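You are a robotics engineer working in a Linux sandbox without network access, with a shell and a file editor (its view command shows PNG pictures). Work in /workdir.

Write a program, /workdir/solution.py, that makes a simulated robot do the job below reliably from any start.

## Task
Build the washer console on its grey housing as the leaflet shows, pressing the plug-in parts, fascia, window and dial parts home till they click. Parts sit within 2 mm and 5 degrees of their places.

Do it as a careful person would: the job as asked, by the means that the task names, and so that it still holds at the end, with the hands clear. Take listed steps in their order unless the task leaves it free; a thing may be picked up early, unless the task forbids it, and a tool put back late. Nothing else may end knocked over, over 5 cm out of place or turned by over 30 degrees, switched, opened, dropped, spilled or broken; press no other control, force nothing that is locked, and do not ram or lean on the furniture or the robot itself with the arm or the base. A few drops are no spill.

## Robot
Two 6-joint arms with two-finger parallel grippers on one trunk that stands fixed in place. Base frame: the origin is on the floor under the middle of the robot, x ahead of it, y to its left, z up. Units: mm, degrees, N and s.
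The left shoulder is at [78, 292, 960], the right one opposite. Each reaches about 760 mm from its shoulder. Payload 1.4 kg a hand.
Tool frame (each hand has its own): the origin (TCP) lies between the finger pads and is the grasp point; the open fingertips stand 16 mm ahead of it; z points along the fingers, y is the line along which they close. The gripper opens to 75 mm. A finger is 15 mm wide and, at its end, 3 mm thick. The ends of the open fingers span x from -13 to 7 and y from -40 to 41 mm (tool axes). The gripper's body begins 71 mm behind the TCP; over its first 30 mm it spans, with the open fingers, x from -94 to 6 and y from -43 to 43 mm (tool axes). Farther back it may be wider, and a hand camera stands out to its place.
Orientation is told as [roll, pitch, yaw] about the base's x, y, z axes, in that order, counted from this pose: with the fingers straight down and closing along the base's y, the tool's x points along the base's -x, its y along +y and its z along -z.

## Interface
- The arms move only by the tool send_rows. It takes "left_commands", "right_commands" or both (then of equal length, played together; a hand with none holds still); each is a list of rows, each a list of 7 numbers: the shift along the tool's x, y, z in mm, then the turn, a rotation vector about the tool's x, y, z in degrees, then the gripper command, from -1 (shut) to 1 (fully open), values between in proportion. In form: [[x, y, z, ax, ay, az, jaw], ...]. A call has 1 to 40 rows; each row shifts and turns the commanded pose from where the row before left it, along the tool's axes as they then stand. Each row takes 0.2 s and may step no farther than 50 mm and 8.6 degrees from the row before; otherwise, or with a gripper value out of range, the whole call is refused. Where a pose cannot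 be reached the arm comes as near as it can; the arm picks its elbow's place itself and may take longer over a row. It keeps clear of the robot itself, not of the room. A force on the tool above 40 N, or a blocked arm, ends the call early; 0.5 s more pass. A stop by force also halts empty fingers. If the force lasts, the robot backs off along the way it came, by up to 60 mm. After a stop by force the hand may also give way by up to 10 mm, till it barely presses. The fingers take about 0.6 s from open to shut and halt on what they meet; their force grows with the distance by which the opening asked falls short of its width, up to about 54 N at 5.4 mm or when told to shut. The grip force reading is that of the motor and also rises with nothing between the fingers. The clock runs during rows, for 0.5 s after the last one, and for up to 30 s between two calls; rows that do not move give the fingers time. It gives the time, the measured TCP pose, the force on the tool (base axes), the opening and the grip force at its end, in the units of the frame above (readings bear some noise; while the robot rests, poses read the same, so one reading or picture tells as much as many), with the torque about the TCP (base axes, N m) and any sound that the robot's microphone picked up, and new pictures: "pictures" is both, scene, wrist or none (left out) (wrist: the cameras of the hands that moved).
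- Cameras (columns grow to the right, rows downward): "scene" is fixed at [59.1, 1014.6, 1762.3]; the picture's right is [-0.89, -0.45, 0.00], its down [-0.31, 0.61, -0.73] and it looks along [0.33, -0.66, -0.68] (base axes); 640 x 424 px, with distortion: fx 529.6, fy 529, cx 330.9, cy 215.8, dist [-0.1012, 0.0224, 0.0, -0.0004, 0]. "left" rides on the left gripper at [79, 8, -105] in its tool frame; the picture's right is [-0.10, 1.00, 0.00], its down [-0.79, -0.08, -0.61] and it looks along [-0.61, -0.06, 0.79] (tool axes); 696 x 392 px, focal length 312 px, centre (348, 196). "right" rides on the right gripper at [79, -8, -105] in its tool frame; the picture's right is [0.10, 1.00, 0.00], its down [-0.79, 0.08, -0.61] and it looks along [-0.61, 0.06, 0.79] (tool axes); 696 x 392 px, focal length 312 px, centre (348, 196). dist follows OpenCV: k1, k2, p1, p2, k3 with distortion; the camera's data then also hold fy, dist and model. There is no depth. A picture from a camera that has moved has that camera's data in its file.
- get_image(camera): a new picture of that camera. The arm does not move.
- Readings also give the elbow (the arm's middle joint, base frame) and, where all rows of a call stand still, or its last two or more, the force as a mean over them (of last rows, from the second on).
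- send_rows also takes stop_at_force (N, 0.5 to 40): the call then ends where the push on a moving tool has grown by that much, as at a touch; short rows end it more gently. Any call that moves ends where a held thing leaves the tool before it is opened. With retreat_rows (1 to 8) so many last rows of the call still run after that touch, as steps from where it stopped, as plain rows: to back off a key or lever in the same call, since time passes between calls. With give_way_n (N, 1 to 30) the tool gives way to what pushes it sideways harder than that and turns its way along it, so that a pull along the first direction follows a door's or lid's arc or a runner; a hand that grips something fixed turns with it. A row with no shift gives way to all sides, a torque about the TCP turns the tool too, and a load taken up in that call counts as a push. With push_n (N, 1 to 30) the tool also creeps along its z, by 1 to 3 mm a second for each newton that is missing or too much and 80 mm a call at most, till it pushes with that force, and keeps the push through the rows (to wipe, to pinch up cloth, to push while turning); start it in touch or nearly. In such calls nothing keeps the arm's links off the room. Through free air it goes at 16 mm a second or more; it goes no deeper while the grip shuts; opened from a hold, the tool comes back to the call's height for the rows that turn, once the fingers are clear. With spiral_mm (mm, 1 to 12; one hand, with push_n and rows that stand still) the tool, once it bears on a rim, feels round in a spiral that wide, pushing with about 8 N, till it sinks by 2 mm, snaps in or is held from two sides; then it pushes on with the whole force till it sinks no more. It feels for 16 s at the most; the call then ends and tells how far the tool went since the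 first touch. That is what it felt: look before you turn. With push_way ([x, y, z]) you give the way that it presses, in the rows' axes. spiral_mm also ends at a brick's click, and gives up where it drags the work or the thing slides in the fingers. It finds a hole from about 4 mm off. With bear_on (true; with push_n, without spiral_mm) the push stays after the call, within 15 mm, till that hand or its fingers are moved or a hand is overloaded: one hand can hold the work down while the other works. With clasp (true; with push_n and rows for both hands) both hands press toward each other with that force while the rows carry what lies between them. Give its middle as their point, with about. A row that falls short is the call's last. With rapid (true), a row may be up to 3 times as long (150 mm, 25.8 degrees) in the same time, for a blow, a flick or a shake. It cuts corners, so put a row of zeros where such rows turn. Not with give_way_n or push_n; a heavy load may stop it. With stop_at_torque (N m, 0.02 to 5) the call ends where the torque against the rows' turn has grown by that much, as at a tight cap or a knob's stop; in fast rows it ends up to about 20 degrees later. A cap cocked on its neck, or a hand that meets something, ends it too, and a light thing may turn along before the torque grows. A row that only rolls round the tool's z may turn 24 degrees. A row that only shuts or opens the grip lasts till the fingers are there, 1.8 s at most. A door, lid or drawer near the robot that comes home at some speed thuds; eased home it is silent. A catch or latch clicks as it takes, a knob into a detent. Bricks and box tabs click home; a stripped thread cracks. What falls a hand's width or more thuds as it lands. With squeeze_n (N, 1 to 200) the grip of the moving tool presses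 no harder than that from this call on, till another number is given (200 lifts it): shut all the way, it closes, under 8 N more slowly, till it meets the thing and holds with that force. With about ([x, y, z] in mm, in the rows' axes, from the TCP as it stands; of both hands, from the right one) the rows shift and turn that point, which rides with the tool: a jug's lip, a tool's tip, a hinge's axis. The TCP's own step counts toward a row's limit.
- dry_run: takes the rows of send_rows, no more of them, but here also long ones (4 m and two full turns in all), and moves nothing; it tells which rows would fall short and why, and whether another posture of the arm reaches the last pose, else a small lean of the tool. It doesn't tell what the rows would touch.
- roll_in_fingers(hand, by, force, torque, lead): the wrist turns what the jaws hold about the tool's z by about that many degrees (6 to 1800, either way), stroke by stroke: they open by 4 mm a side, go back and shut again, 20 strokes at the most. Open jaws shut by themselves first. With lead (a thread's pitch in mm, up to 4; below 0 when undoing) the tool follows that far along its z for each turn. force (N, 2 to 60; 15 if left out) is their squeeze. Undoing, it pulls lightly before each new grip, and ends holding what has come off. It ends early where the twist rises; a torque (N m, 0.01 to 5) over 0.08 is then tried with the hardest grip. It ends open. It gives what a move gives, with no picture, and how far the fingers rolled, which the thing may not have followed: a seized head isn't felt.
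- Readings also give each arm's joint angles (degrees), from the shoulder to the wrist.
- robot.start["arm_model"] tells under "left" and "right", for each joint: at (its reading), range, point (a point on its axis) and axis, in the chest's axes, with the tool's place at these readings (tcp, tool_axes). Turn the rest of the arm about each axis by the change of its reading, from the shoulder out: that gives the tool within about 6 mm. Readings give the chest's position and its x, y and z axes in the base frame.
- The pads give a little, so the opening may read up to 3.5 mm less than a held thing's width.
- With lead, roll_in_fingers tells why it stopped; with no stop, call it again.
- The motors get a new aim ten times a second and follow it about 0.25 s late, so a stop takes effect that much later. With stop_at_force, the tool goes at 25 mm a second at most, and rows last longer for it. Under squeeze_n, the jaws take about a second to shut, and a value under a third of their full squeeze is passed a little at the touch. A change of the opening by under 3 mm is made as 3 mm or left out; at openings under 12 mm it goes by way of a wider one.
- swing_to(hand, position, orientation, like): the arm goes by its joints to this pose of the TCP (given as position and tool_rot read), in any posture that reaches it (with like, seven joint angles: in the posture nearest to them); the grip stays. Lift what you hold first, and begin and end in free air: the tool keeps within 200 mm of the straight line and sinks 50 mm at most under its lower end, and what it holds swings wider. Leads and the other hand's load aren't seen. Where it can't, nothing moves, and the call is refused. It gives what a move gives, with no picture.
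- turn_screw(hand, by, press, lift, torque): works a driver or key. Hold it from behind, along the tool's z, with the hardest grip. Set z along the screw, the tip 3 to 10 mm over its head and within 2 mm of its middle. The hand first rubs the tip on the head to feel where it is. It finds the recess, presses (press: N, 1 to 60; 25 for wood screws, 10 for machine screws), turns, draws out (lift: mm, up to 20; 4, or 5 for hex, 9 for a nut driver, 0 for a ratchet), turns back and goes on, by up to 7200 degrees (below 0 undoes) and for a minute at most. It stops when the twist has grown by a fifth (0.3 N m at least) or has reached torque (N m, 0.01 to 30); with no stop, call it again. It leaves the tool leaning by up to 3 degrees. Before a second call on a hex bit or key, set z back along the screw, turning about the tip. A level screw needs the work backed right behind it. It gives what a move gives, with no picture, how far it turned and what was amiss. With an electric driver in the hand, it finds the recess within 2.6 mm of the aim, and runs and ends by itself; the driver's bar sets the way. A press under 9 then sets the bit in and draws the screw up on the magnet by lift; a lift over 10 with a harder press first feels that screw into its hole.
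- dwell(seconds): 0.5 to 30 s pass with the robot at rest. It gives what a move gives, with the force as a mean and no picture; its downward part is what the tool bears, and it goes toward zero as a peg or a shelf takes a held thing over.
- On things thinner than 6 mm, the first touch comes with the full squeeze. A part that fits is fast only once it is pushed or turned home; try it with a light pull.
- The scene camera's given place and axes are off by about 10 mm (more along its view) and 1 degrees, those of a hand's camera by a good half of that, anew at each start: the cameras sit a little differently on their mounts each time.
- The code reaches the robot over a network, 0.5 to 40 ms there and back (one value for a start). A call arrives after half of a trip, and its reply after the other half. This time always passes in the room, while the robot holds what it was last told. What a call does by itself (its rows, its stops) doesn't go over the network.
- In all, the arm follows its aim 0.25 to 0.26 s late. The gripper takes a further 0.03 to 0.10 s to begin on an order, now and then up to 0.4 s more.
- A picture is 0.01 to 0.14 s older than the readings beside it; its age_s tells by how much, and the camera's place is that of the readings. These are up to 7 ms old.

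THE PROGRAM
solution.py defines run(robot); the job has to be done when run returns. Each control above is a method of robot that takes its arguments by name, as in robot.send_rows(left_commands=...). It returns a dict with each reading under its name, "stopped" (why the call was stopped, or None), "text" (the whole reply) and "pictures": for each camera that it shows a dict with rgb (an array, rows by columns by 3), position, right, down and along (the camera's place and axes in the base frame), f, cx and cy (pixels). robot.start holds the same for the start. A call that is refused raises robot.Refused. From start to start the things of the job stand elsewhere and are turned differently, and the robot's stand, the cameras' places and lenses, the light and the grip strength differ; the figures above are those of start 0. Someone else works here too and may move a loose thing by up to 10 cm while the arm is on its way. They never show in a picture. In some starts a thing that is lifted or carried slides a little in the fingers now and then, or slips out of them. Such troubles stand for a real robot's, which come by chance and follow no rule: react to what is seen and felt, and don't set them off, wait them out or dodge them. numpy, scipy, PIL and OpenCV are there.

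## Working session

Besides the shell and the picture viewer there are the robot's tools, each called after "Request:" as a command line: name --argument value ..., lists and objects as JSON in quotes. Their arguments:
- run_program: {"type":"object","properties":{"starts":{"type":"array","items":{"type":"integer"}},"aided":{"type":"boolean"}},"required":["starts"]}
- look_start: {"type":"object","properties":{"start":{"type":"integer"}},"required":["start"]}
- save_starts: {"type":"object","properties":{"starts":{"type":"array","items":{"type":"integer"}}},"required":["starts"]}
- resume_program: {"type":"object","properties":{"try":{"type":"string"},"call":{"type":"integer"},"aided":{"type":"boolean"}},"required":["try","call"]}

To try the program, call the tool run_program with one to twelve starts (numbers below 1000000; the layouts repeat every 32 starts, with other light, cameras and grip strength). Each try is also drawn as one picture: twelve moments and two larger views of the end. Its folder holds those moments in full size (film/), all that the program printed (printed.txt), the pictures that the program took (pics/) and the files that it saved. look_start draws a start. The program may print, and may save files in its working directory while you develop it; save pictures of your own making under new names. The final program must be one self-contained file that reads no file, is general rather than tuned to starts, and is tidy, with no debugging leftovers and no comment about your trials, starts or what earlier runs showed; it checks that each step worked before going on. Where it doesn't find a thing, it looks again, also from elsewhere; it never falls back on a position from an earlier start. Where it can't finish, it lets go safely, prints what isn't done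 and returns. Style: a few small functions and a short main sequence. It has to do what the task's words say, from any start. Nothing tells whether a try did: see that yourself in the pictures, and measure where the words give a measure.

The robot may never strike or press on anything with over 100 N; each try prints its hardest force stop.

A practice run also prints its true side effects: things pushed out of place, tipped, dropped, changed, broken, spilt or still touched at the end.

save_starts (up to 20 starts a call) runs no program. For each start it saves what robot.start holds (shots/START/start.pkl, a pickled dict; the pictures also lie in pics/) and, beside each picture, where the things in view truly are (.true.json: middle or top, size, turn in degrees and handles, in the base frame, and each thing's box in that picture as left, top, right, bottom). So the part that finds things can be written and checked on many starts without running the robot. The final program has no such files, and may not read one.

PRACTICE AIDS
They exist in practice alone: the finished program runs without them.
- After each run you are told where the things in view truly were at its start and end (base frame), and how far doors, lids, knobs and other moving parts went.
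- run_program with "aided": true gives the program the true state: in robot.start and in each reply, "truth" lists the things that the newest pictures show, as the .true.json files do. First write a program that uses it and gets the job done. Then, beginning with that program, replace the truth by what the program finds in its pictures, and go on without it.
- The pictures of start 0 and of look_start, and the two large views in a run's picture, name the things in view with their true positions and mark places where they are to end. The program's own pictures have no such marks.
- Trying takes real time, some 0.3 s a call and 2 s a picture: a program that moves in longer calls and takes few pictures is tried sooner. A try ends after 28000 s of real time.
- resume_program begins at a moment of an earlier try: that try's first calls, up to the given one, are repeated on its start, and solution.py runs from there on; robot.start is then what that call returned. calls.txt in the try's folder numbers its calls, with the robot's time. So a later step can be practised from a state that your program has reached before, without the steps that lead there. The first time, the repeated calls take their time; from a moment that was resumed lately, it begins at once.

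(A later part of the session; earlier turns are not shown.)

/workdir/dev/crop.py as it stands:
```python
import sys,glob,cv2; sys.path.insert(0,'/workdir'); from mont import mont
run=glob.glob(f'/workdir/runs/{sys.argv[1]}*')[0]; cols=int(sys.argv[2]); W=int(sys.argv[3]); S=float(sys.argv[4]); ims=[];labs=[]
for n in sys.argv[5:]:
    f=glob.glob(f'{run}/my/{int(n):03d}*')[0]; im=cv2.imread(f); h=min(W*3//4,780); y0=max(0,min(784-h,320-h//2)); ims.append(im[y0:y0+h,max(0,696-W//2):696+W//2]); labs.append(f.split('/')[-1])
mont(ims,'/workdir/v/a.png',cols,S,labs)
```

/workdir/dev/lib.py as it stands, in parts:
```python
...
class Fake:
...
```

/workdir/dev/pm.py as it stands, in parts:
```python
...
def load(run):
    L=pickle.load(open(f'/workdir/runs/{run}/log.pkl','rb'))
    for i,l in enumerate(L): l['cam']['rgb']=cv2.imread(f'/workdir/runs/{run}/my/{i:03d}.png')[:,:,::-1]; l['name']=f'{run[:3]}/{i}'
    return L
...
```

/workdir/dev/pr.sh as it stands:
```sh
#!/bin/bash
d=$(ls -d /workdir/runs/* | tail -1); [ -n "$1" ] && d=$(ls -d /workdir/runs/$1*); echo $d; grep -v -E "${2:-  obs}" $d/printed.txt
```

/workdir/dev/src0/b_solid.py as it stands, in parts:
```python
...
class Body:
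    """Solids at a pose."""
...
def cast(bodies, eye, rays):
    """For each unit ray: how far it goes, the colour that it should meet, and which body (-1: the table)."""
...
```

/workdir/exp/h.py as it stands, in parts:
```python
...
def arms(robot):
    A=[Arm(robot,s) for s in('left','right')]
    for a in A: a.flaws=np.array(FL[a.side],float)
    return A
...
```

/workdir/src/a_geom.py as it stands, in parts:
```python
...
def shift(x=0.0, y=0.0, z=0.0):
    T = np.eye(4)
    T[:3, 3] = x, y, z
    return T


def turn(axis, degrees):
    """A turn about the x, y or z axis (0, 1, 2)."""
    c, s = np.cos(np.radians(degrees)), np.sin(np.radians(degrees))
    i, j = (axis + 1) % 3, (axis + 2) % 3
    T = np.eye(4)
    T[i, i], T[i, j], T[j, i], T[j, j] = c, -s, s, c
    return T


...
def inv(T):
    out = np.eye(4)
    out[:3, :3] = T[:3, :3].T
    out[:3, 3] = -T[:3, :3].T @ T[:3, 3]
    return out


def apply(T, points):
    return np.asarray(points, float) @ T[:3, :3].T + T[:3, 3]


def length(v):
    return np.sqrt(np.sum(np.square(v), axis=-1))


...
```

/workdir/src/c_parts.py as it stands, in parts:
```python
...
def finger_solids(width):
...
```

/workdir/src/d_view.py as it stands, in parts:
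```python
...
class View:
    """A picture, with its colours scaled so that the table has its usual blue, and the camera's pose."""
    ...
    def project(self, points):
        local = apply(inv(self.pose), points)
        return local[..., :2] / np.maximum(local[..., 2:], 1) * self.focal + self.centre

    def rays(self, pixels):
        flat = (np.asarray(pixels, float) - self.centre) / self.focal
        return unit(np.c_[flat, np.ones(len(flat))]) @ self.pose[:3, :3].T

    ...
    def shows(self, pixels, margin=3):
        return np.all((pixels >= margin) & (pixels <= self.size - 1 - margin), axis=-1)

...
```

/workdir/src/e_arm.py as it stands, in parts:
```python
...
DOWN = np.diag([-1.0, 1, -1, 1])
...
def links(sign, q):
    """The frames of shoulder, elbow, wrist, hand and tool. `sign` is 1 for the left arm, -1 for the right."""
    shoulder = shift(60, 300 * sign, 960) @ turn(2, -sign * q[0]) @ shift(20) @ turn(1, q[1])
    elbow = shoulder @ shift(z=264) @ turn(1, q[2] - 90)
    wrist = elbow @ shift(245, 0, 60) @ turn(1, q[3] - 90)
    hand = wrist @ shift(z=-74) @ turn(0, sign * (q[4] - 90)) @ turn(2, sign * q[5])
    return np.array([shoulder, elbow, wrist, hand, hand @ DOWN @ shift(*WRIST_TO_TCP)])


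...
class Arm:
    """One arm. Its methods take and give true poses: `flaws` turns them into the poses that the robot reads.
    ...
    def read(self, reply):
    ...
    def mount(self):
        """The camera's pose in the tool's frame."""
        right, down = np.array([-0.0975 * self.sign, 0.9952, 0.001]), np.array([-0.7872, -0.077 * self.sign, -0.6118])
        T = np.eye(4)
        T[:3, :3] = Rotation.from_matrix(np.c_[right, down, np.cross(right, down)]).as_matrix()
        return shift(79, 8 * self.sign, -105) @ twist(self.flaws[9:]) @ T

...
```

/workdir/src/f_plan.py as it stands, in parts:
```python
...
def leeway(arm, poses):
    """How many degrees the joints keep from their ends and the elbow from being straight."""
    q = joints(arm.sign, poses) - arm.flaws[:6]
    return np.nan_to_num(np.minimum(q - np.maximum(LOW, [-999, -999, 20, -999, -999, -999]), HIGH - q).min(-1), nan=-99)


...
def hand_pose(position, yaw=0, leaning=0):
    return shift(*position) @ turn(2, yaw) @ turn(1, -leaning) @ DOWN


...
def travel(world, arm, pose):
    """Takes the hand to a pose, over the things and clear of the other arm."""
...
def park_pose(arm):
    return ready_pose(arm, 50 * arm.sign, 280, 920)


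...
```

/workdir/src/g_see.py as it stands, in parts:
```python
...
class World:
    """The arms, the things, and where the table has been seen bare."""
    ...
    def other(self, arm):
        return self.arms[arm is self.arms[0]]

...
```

```bash
cd /workdir; dev/pr.sh 029 "ease|grip " | cut -c1-200 | head -90; python3 dev/crop.py 029 4 700 0.5 7 8 9 10 29 30 31 32 41 42 45 46
```

```text
/workdir/runs/029_start1
MOVE grey key left 14 True leans 30.0 30.0 [395.31  34.57 755.03]
  obs 1 call 502 l drift [-0.62 -0.33 -0.18  0.02 -0.05 -0.04] 0.1s
  obs 2 call 505 l drift [-0.13 -0.22 -1.32 -0.06  0.01  0.05] 0.1s
  obs 3 call 511 l drift [-0.37 -0.65 -0.9  -0.06 -0.    0.01] 0.1s
in hand [-1.53 -0.06 -0.22  0.05 -3.99  0.09] w 12.8
watch (array([-222.62, -206.84,  131.99]), np.float64(50.0)) 1.5
  obs 5 call 517 l drift [ 0.31  0.31  0.39 -0.16  0.02 -0.06] r drift [-2.2   1.69 -1.82  0.19  0.21 -0.48] 1.0s
in hand [-1.22 -0.09 -0.4   0.2  -4.67  0.03]
  obs 7 call 521 l drift [ 0.08  0.53  0.67 -0.18 -0.04 -0.01] r drift [-2.17  1.98 -2.06  0.18  0.27 -0.48] 1.1s
hover [-0.19 -1.68 13.88 -1.8  -0.04  0.01] in hand [-1.1  -0.09 -0.75  0.19 -2.96  0.03]
CHECKPOINT hover grey key 521
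  obs 9 call 524 l drift [-0.63 -0.2   0.59 -0.1  -0.08  0.09] r drift [-2.05  1.79 -1.47  0.1   0.2  -0.54] 1.2s
   => [ 0.02  3.41  2.84  0.7  -0.06 -0.43]
   truth []
CHECKPOINT in 524
  obs 11 call 529 l drift [ 0.13  0.37  0.39 -0.18  0.04  0.01] r drift [-1.93  2.12 -2.02  0.15  0.25 -0.5 ] 1.0s
   => [ 0.01  0.04  0.28 -0.04 -0.1   0.  ] support 0.327718553579107
   truth []
CHECKPOINT done grey key 529
MOVE green key left 14 True leans 1.0 0.0 [395.78  13.32 754.9 ]
  obs 12 call 535 l drift [ 0.65 -0.69 -0.06  0.18  0.27  0.03] 0.3s
  obs 13 call 537 l drift [ 1.18 -0.74 -0.38  0.23  0.28  0.02] 0.3s
  obs 14 call 543 l drift [ 1.19 -0.8  -0.37  0.32  0.28  0.02] 0.3s
in hand [-0.14 -0.02  1.02  0.54 -1.25  0.28] w 12.8
watch (array([ -88.63, -285.61,  131.99]), np.float64(50.0)) 1.5
  obs 16 call 549 l drift [ 1.13 -0.69  0.1   0.21  0.25 -0.03] r drift [-1.4   0.01 -2.39  0.2   0.07  0.01] 1.0s
in hand [ 0.32  0.07  0.27  0.6  -1.37  0.29]
  obs 18 call 554 l drift [ 1.01 -0.49  0.05  0.12  0.22 -0.  ] r drift [-1.55  0.27 -2.5   0.19  0.13  0.01] 1.0s
hover [-1.7  -0.37 15.12 -0.52  0.15 -0.09] in hand [ 0.51  0.16 -0.17  0.77 -0.78  0.31]
CHECKPOINT hover green key 554
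  obs 20 call 557 l drift [ 0.74 -0.58 -0.2   0.1   0.21  0.06] r drift [-1.6   0.34 -2.4   0.18  0.14  0.01] 1.1s
   => [ 0.63 -0.39  2.16 -1.4  -0.3  -0.12]
   truth []
CHECKPOINT in 557
  obs 22 call 562 l drift [ 0.74 -0.38  0.79  0.07  0.27  0.01] r drift [-1.54  0.41 -2.36  0.16  0.14  0.03] 1.0s
   => [ 0.27  0.24  0.68 -0.2   0.21 -0.01] support 0.369591104556192
   truth []
CHECKPOINT done green key 562
MOVE fascia right 60 True leans 15.0 15.0 [406.35   1.91 743.4 ]
  obs 23 call 568 r drift [ 0.37  1.49 -0.18  0.15  0.15 -0.05] 0.6s
  obs 24 call 571 r drift [ 0.93  1.57  0.07  0.28  0.22 -0.04] 0.6s
  obs 25 call 575 r drift [ 1.26  1.79  1.23  0.27  0.28 -0.02] 0.6s
in hand [-0.09  0.05 -0.74 -0.32 -0.21  0.16] w 59.6
watch (array([ 68.09, 283.54, 115.98]), np.float64(40.00000000000001)) 1.4
  obs 27 call 581 l drift [-0.82 -0.18  1.13  0.06 -0.04  0.04] r drift [-0.79  0.6   1.55  0.13  0.32 -0.17] 1.1s
in hand [-0.15  0.06 -0.75  0.02 -0.22  0.1 ]
  obs 29 call 586 l drift [-0.69 -0.61  1.59  0.12 -0.2  -0.12] r drift [-0.38 -0.24  0.92  0.29  0.52 -0.07] 1.0s
hover [ 2.35  1.21 12.69  0.31 -0.13 -0.19] in hand [-0.16  0.06 -0.8   0.15 -0.26  0.07]
CHECKPOINT hover fascia 586
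  obs 31 call 589 l drift [-0.57 -0.47  1.45  0.04 -0.01  0.04] r drift [ 0.25 -0.72  1.35  0.49  0.35 -0.05] 1.1s
   => [-1.11  0.77  1.67  0.26  0.07 -0.27]
   truth [('console fascia', [407.0, 2.0, 762.0], -89.0, 0, [745.0, 778.0])]
CHECKPOINT in 589
    press 8 589 [0.62 1.09 1.67] [ 0.07 -0.26 -0.27] F [-0.1 -0.8  0.2] w 59.6
    press 14 590 [0.14 0.62 0.87] [-0.03 -0.17 -0.31] F [ 0.2 -0.5  7.1] w 59.6
    press 19 591 [-0.22 -0.02 -0.21] [-0.13 -0.17 -0.21] F [-0.2 -1.  11.6] w 59.6
    press 24 592 [-0.4  -0.23 -0.91] [-0.22 -0.07 -0.21] F [ 0.7 -0.2 18.2] w 59.6
   # 593 send_rows {'heard': 'snap'}
PRESS True
  obs 33 call 596 l drift [-0.59 -0.37  1.35  0.01 -0.04  0.09] r drift [ 0.58 -0.76  1.48  0.58  0.33 -0.05] 1.2s
   => [-0.86  0.71  0.44  0.13  0.07 -0.2 ]
   truth [('console fascia', [407.0, 2.0, 761.0], -89.0, 0, [744.0, 777.0])]
  obs 35 call 601 l drift [-0.66 -0.2   2.23  0.14 -0.11 -0.03] r drift [ 0.13 -0.01  1.52  0.52  0.43 -0.16] 1.0s
   => [-0.33  0.3   0.26  0.01  0.01 -0.03] support 0.7602528666817648
   truth [('console fascia', [407.0, 2.0, 761.0], -89.0, 0, [744.0, 777.0])]
CHECKPOINT done fascia 601
MOVE window right 34 True leans 0.0 0.0 [408.07 -43.5  773.9 ]
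  obs 36 call 605 r drift [ 0.15  0.28  0.06  0.05 -0.27  0.07] 0.3s
  obs 37 call 608 r drift [-0.21  0.38  0.31  0.07 -0.22  0.03] 0.3s
  obs 38 call 612 r drift [-0.02 -0.11  0.14  0.14 -0.3   0.03] 0.3s
in hand [ 0.8  -0.01 -0.27 -0.25 -0.41  0.13] w 33.2
watch (array([-239.83,   54.27,  110.17]), np.float64(29.999999999999993)) 1.0
  obs 40 call 620 l drift [ 0.48 -0.08  1.01 -0.03 -0.07  0.11] r drift [-1.26 -0.69 -0.84 -0.33 -0.25  0.25] 0.3s
in hand [ 0.92 -0.   -0.33 -0.3   0.4   0.24]
  obs 42 call 631 l drift [-0.25  0.51  0.52  0.04 -0.12  0.15] r drift [ 1.01 -1.46 -1.86  0.4  -0.06  0.19] 0.8s
hover [-0.65 -3.24  6.94 -0.35  0.4   0.39] in hand [ 1.13  0.07 -0.8  -0.37 -0.13  0.12]
CHECKPOINT hover window 631
  obs 44 call 634 l drift [-0.98  1.26  0.31 -0.1  -0.04  0.12] r drift [-0.01 -0.7   0.09  0.54  0.16  0.09] 0.8s
   => [-0.68 -2.68  4.36  0.34 -1.7   0.39]
   truth [('display window', [406.0, -42.0, 782.0], -89.0, 0, [777.0, 786.0])]
CHECKPOINT in 634
    press 8 634 [-2.83  1.22  4.29] [-1.7  -0.36  0.39] F [0.4 0.6 3.8] w 33.2
    press 14 635 [-3.    1.2   3.09] [-1.    0.04  0.36] F [ 1.1  1.5 12. ] w 33.2
    press 19 636 [-3.82  1.47  2.21] [-0.21  0.24  0.39] F [-1.3 -0.7 16.4] w 33.2
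PRESS False
  obs 46 call 639 l drift [-0.88  1.14  0.11 -0.13 -0.03  0.07] r drift [ 0.27 -1.64 -1.71  0.57  0.19  0.12] 1.0s
   => [-0.61 -2.58  4.13 -0.5  -1.53  0.22]
   truth [('display window', [406.0, -42.0, 782.0], -89.0, 0, [777.0, 786.0])]
  obs 48 call 644 l drift [-1.04  1.02  0.03 -0.17 -0.    0.02] r drift [ 0.05 -1.48 -0.45  0.49  0.11  0.16] 0.9s
```

View /workdir/v/a.png

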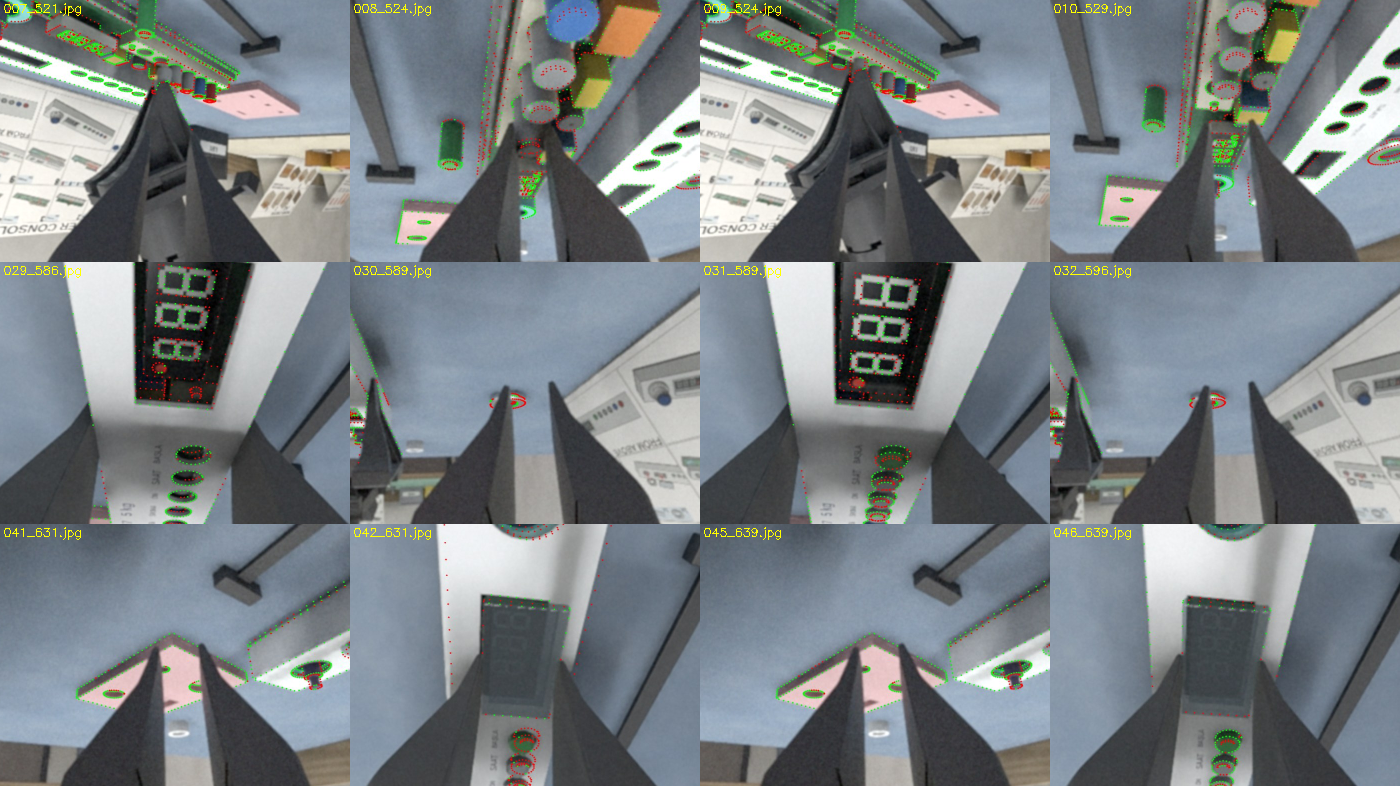

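```bash
cd /workdir; python3 - <<'EOF'
p='/workdir/src/a_geom.py'; s=open(p).read()
s=s.replace('''    """A turn about the x, y or z axis (0, 1, 2)."""
    c, s = np.cos(np.radians(degrees)), np.sin(np.radians(degrees))
    i, j = (axis + 1) % 3, (axis + 2) % 3
    T = np.eye(4)
    T[i, i], T[i, j], T[j, i], T[j, j] = c, -s, s, c''','''    """A turn, or an array of turns, about the x, y or z axis (0, 1, 2)."""
    c, s = np.cos(np.radians(degrees)), np.sin(np.radians(degrees))
    i, j = (axis + 1) % 3, (axis + 2) % 3
    T = np.zeros(np.shape(c) + (4, 4)) + np.eye(4)
    T[..., i, i], T[..., i, j], T[..., j, i], T[..., j, j] = c, -s, s, c''')
open(p,'w').write(s)
p='/workdir/src/e_arm.py'; s=open(p).read()
s=s.replace('''    shoulder = shift(60, 300 * sign, 960) @''','''    q = np.moveaxis(q, -1, 0)
    shoulder = shift(60, 300 * sign, 960) @''')
open(p,'w').write(s)
EOF
cat lst.py | head -30; cat > /tmp/t.py <<'EOF'
exec(open('/workdir/dev/lib.py').read())
import json
P=[]
for n in range(32):
    for f in glob.glob(f'/workdir/shots/{n}/pics/*.true.json'):
        d=json.load(open(f)); d=d if isinstance(d,list) else d.get('things',d)
        P+=[t['centre'][:2] for t in d]
P=np.array(P); print(np.percentile(P,[0,.5,2,50,98,99.5,100],axis=0))
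arm=Arm(Fake(1),'left'); M=arm.mount()
# finger mask
v=View(Fake(1).start['pictures']['left'],shift(z=3000)@DOWN@M); px=np.stack(np.meshgrid(np.arange(0,696,4),np.arange(0,392,4)),-1)
G=np.array([(x,y,750) for x in range(180,781,25) for y in range(-560,561,25)],float)
for width in (75,0):
  hid=cast([Body(finger_solids(width)+PALM[:1],shift(z=3000)@DOWN)],v.pose[:3,3],v.rays(px.reshape(-1,2)))[2].reshape(px.shape[:2])>=0
  hid=cv2.dilate(hid.astype(np.uint8),np.ones((5,5)))>0; print(width,hid.mean())
  w=View(Fake(1).start['pictures']['left'])
  def cover(T):
    w.pose=T@M; p=w.project(G); ok=w.shows(p,12)&(apply(inv(w.pose),G)[:,2]>50); ij=(p/4).astype(int).clip(0,[173,97]); d=length(G-w.pose[:3,3])
    return ok*~hid[ij[:,1],ij[:,0]]*np.clip(400/d,0,1)**2
  C=[]
  for way,out,z,yaw,le in itertools.product(range(-60,41,20),(200,280,360,440),(900,950,1000),range(-90,91,30),(-20,0,20,40)):
    T=shift(60,300)@turn(2,way)@hand_pose((out,0,z),yaw,le)
    if leeway(arm,T[None])[0]>8 and 200<T[0,3]<480 and T[1,3]>20 and apply(T,(-94,0,-80))[0]<560 and apply(T,(83,0,-120))[0]>130:
        c=cover(T).reshape(25,-1); C.append(((way,out,z,yaw,le),(c+c[:,::-1]).ravel()))
  A=np.array([c for _,c in C]); print(len(C))
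  for N in (6,7):
    pick=list(np.random.default_rng(0).choice(len(C),N))
    for it in range(4):
      for i in range(N):
        base=A[pick].sum(0)-A[pick[i]]; pick[i]=np.argmax((1-np.exp(-(base+A)/1.2)).mean(1))
    tot=A[pick].sum(0); print(N,[C[i][0] for i in pick],np.percentile(tot,[0,2,10,50]))
EOF
python3 /tmp/t.py
```

```text
import json,sys,glob
def things(s):
    out={}
    for c in ['scene','left','right']:
        for t in json.load(open(f'shots/{s}/pics/000_{c}.true.json'))['things']:
            out[(t['name'],tuple(t['centre']))]=t
    return list(out.values())
if __name__=='__main__':
  for s in sys.argv[1:]:
    print('==',s)
    for t in things(s):
        print(' ',t['name'],t['centre'],t['size'],t['yaw'],t['tilt'],t['foot_top_z'],{k:v for k,v in t.items() if k not in('name','centre','size','yaw','tilt','foot_top_z','box')} or '')
[[ 190.  -511. ]
 [ 195.  -463. ]
 [ 207.  -383. ]
 [ 376.5   87.5]
 [ 700.   435. ]
 [ 734.   514. ]
 [ 802.   519. ]]
75 0.25398780201735865
983
6 [(40, 280, 900, -90, 40), (-20, 200, 900, 60, 40), (40, 360, 900, -90, 20), (20, 440, 900, -90, 40), (40, 360, 900, -90, 40), (-40, 280, 900, 0, 40)] [0.87 1.67 2.24 3.91]
7 [(40, 360, 900, -90, 40), (-20, 200, 900, 60, 40), (40, 280, 900, -90, 40), (-20, 280, 900, 90, 40), (0, 360, 900, -60, 40), (40, 360, 900, -90, 40), (-40, 280, 900, 0, 40)] [1.61 2.06 2.65 4.26]
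0 0.20689655172413793
983
6 [(40, 360, 900, -90, 20), (20, 200, 900, -60, 40), (0, 280, 900, 60, 20), (-20, 440, 900, 0, 40), (40, 360, 900, -90, 40), (-40, 280, 900, 0, 40)] [1.47 1.66 2.5  3.69]
7 [(40, 360, 900, -90, 20), (-20, 200, 900, 60, 20), (40, 360, 900, -90, 40), (-20, 440, 900, 0, 40), (20, 200, 900, -60, 40), (-40, 280, 900, 0, 40), (40, 440, 900, -90, 40)] [1.45 1.69 2.86 4.37]
```

```bash
cd /workdir; sed -i 's/np.clip(400\/d,0,1)\*\*2/np.clip(350\/d,0,1)**2*np.clip(((w.pose[2,3]-750)\/d-.35)\/.35,0,1)/; s/for width in (75,0)/for width in (0,)/; s/for N in (6,7)/for N in (6,7,8)/; s/(900,950,1000)/(900,950,1000,1040)/' /tmp/t.py; python3 /tmp/t.py; python3 lst.py 5 | cut -c1-150
```

```text
[[ 190.  -511. ]
 [ 195.  -463. ]
 [ 207.  -383. ]
 [ 376.5   87.5]
 [ 700.   435. ]
 [ 734.   514. ]
 [ 802.   519. ]]
0 0.20689655172413793
1099
6 [(0, 360, 950, 90, -20), (-20, 360, 950, 90, -20), (20, 440, 900, -90, -20), (0, 360, 950, 30, 0), (0, 280, 950, -30, 0), (-40, 360, 950, 90, -20)] [0.3  0.6  1.03 2.35]
7 [(0, 360, 950, 90, -20), (-20, 360, 950, 90, -20), (20, 440, 900, -90, -20), (0, 360, 950, 30, 0), (0, 360, 950, -30, 0), (-20, 440, 900, -60, 0), (0, 200, 900, 0, -20)] [0.47 0.73 1.44 2.66]
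8 [(0, 360, 950, 90, -20), (0, 280, 950, -30, 0), (20, 440, 900, -90, -20), (-20, 440, 1000, 30, 20), (0, 360, 950, 30, 0), (0, 360, 950, -30, 0), (-20, 360, 950, 90, -20), (0, 200, 900, 0, -20)] [0.71 0.85 1.65 2.94]
== 5
  console housing [567.0, 7.0, 749.0] [294.0, 60.0, 18.0] -92.0 0 [740.0, 758.0] 
  circuit board [480.0, 2.0, 762.0] [281.0, 47.0, 22.0] 91.0 2 [745.0, 779.0] 
  key frame [705.0, 286.0, 746.0] [147.0, 22.0, 12.0] -63.0 0 [740.0, 752.0] 
  red push key [347.0, -33.0, 755.0] [14.0, 14.0, 30.0] -73.0 0 [740.0, 770.0] 
  blue push key [482.0, 231.0, 755.0] [14.0, 14.0, 30.0] 137.0 0 [740.0, 770.0] 
  grey push key [391.0, 184.0, 755.0] [14.0, 14.0, 30.0] -56.0 0 [740.0, 770.0] 
  grey push key [407.0, -88.0, 755.0] [14.0, 14.0, 30.0] 46.0 0 [740.0, 770.0] 
  grey push key [407.0, 283.0, 755.0] [14.0, 14.0, 30.0] -170.0 0 [740.0, 770.0] 
  green push key [359.0, -98.0, 755.0] [14.0, 14.0, 30.0] 139.0 0 [740.0, 770.0] 
  light ring [802.0, -349.0, 751.0] [42.0, 40.0, 22.0] -64.0 0 [740.0, 762.0] 
  console fascia [676.0, 26.0, 756.0] [294.0, 60.0, 33.0] -88.0 0 [740.0, 773.0] 
  relay [399.0, 137.0, 747.0] [19.0, 15.0, 20.0] 137.0 90 [740.0, 755.0] 
  relay [348.0, 127.0, 747.0] [19.0, 15.0, 20.0] 164.0 90 [740.0, 755.0] 
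  film capacitor [741.0, 1.0, 745.0] [18.0, 11.0, 20.0] -140.0 90 [740.0, 751.0] 
  buzzer [447.0, 194.0, 748.0] [14.0, 14.0, 16.0] 173.0 0 [740.0, 756.0] 
  time display [448.0, 346.0, 746.0] [50.0, 24.0, 16.0] -104.0 22 [734.0, 757.0] 
```

```bash
cd /workdir; cat > exp/cur.py <<'EOF'
SURVEY=[(0,200,900,0,-20),(0,280,950,-30,0),(20,440,900,-90,-20),(-20,440,900,-60,0),(-35,330,860,0,40),(-20,440,1000,30,20),(0,360,950,30,0),(0,360,950,90,-20),(-20,360,950,90,-20)]
def run(robot):
    w=World(Spy(robot)); L=[]
    for arm in w.arms[::-1]: 
        travel(w,arm,park_pose(arm))
    for arm in w.arms:
        arm.jaw=-0.8
        for way,out,z,yaw,le in SURVEY:
            travel(w,arm,shift(60,300*arm.sign)@turn(2,way*arm.sign)@hand_pose((out,0,z),yaw*arm.sign,le))
            r=arm.robot.get_image(camera=arm.side); arm.read(r)
            L.append(dict(side=arm.side,pic=r['pictures'][arm.side],q=arm.q,play=arm.play,width=arm.width,truth=r.get('truth'),other=w.other(arm).q))
        travel(w,arm,park_pose(arm))
    pickle.dump((dict(robot.start),L),open('log.pkl','wb'))
EOF
grep -h -E "left_position|right_position" /dev/null; python3 - <<'EOF'
import pickle
for n in range(0,32,3):
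    d=pickle.load(open(f'/workdir/shots/{n}/start.pkl','rb')); print(n,d['left_position'],d['right_position'],d['left_tool_rot'],d['right_tool_rot'])
EOF
```

```text
0 [281.3, 178.1, 1018.5] [354.5, -482.8, 952.4] [-0.2, 0.2, -0.1] [-0.8, 0.0, -0.1]
3 [273.0, 13.0, 954.2] [344.0, -303.8, 982.5] [-0.1, -0.3, -0.1] [0.2, 0.8, 0.2]
6 [322.2, 90.8, 953.2] [279.6, -182.5, 1006.2] [0.3, -0.1, 0.1] [0.3, 0.1, -0.2]
9 [347.7, 189.3, 953.3] [310.1, -120.8, 992.6] [0.1, -0.4, -0.1] [-0.6, 0.4, 0.1]
12 [289.7, 165.8, 978.8] [333.5, -516.3, 953.0] [0.0, 0.2, 0.0] [-0.7, 0.1, -0.2]
15 [317.0, 101.2, 952.6] [381.1, -217.3, 952.7] [0.2, 0.5, -0.2] [0.1, 0.3, -0.1]
18 [273.2, 17.9, 954.3] [322.6, -226.9, 1012.0] [-0.3, -0.4, -0.2] [0.2, 0.2, -0.2]
21 [311.0, 243.2, 1004.2] [269.2, -46.9, 981.7] [0.2, 0.2, 0.1] [0.0, -0.1, 0.1]
24 [287.7, 169.3, 1008.3] [346.4, -494.5, 952.2] [0.1, -0.1, -0.2] [-0.8, -0.1, -0.1]
27 [361.7, 473.0, 952.6] [320.5, -230.8, 953.5] [0.7, -0.2, 0.0] [0.2, 0.0, -0.2]
30 [303.9, 140.0, 993.3] [306.4, -134.0, 953.6] [0.2, -0.1, 0.0] [0.3, 0.0, -0.2]
```

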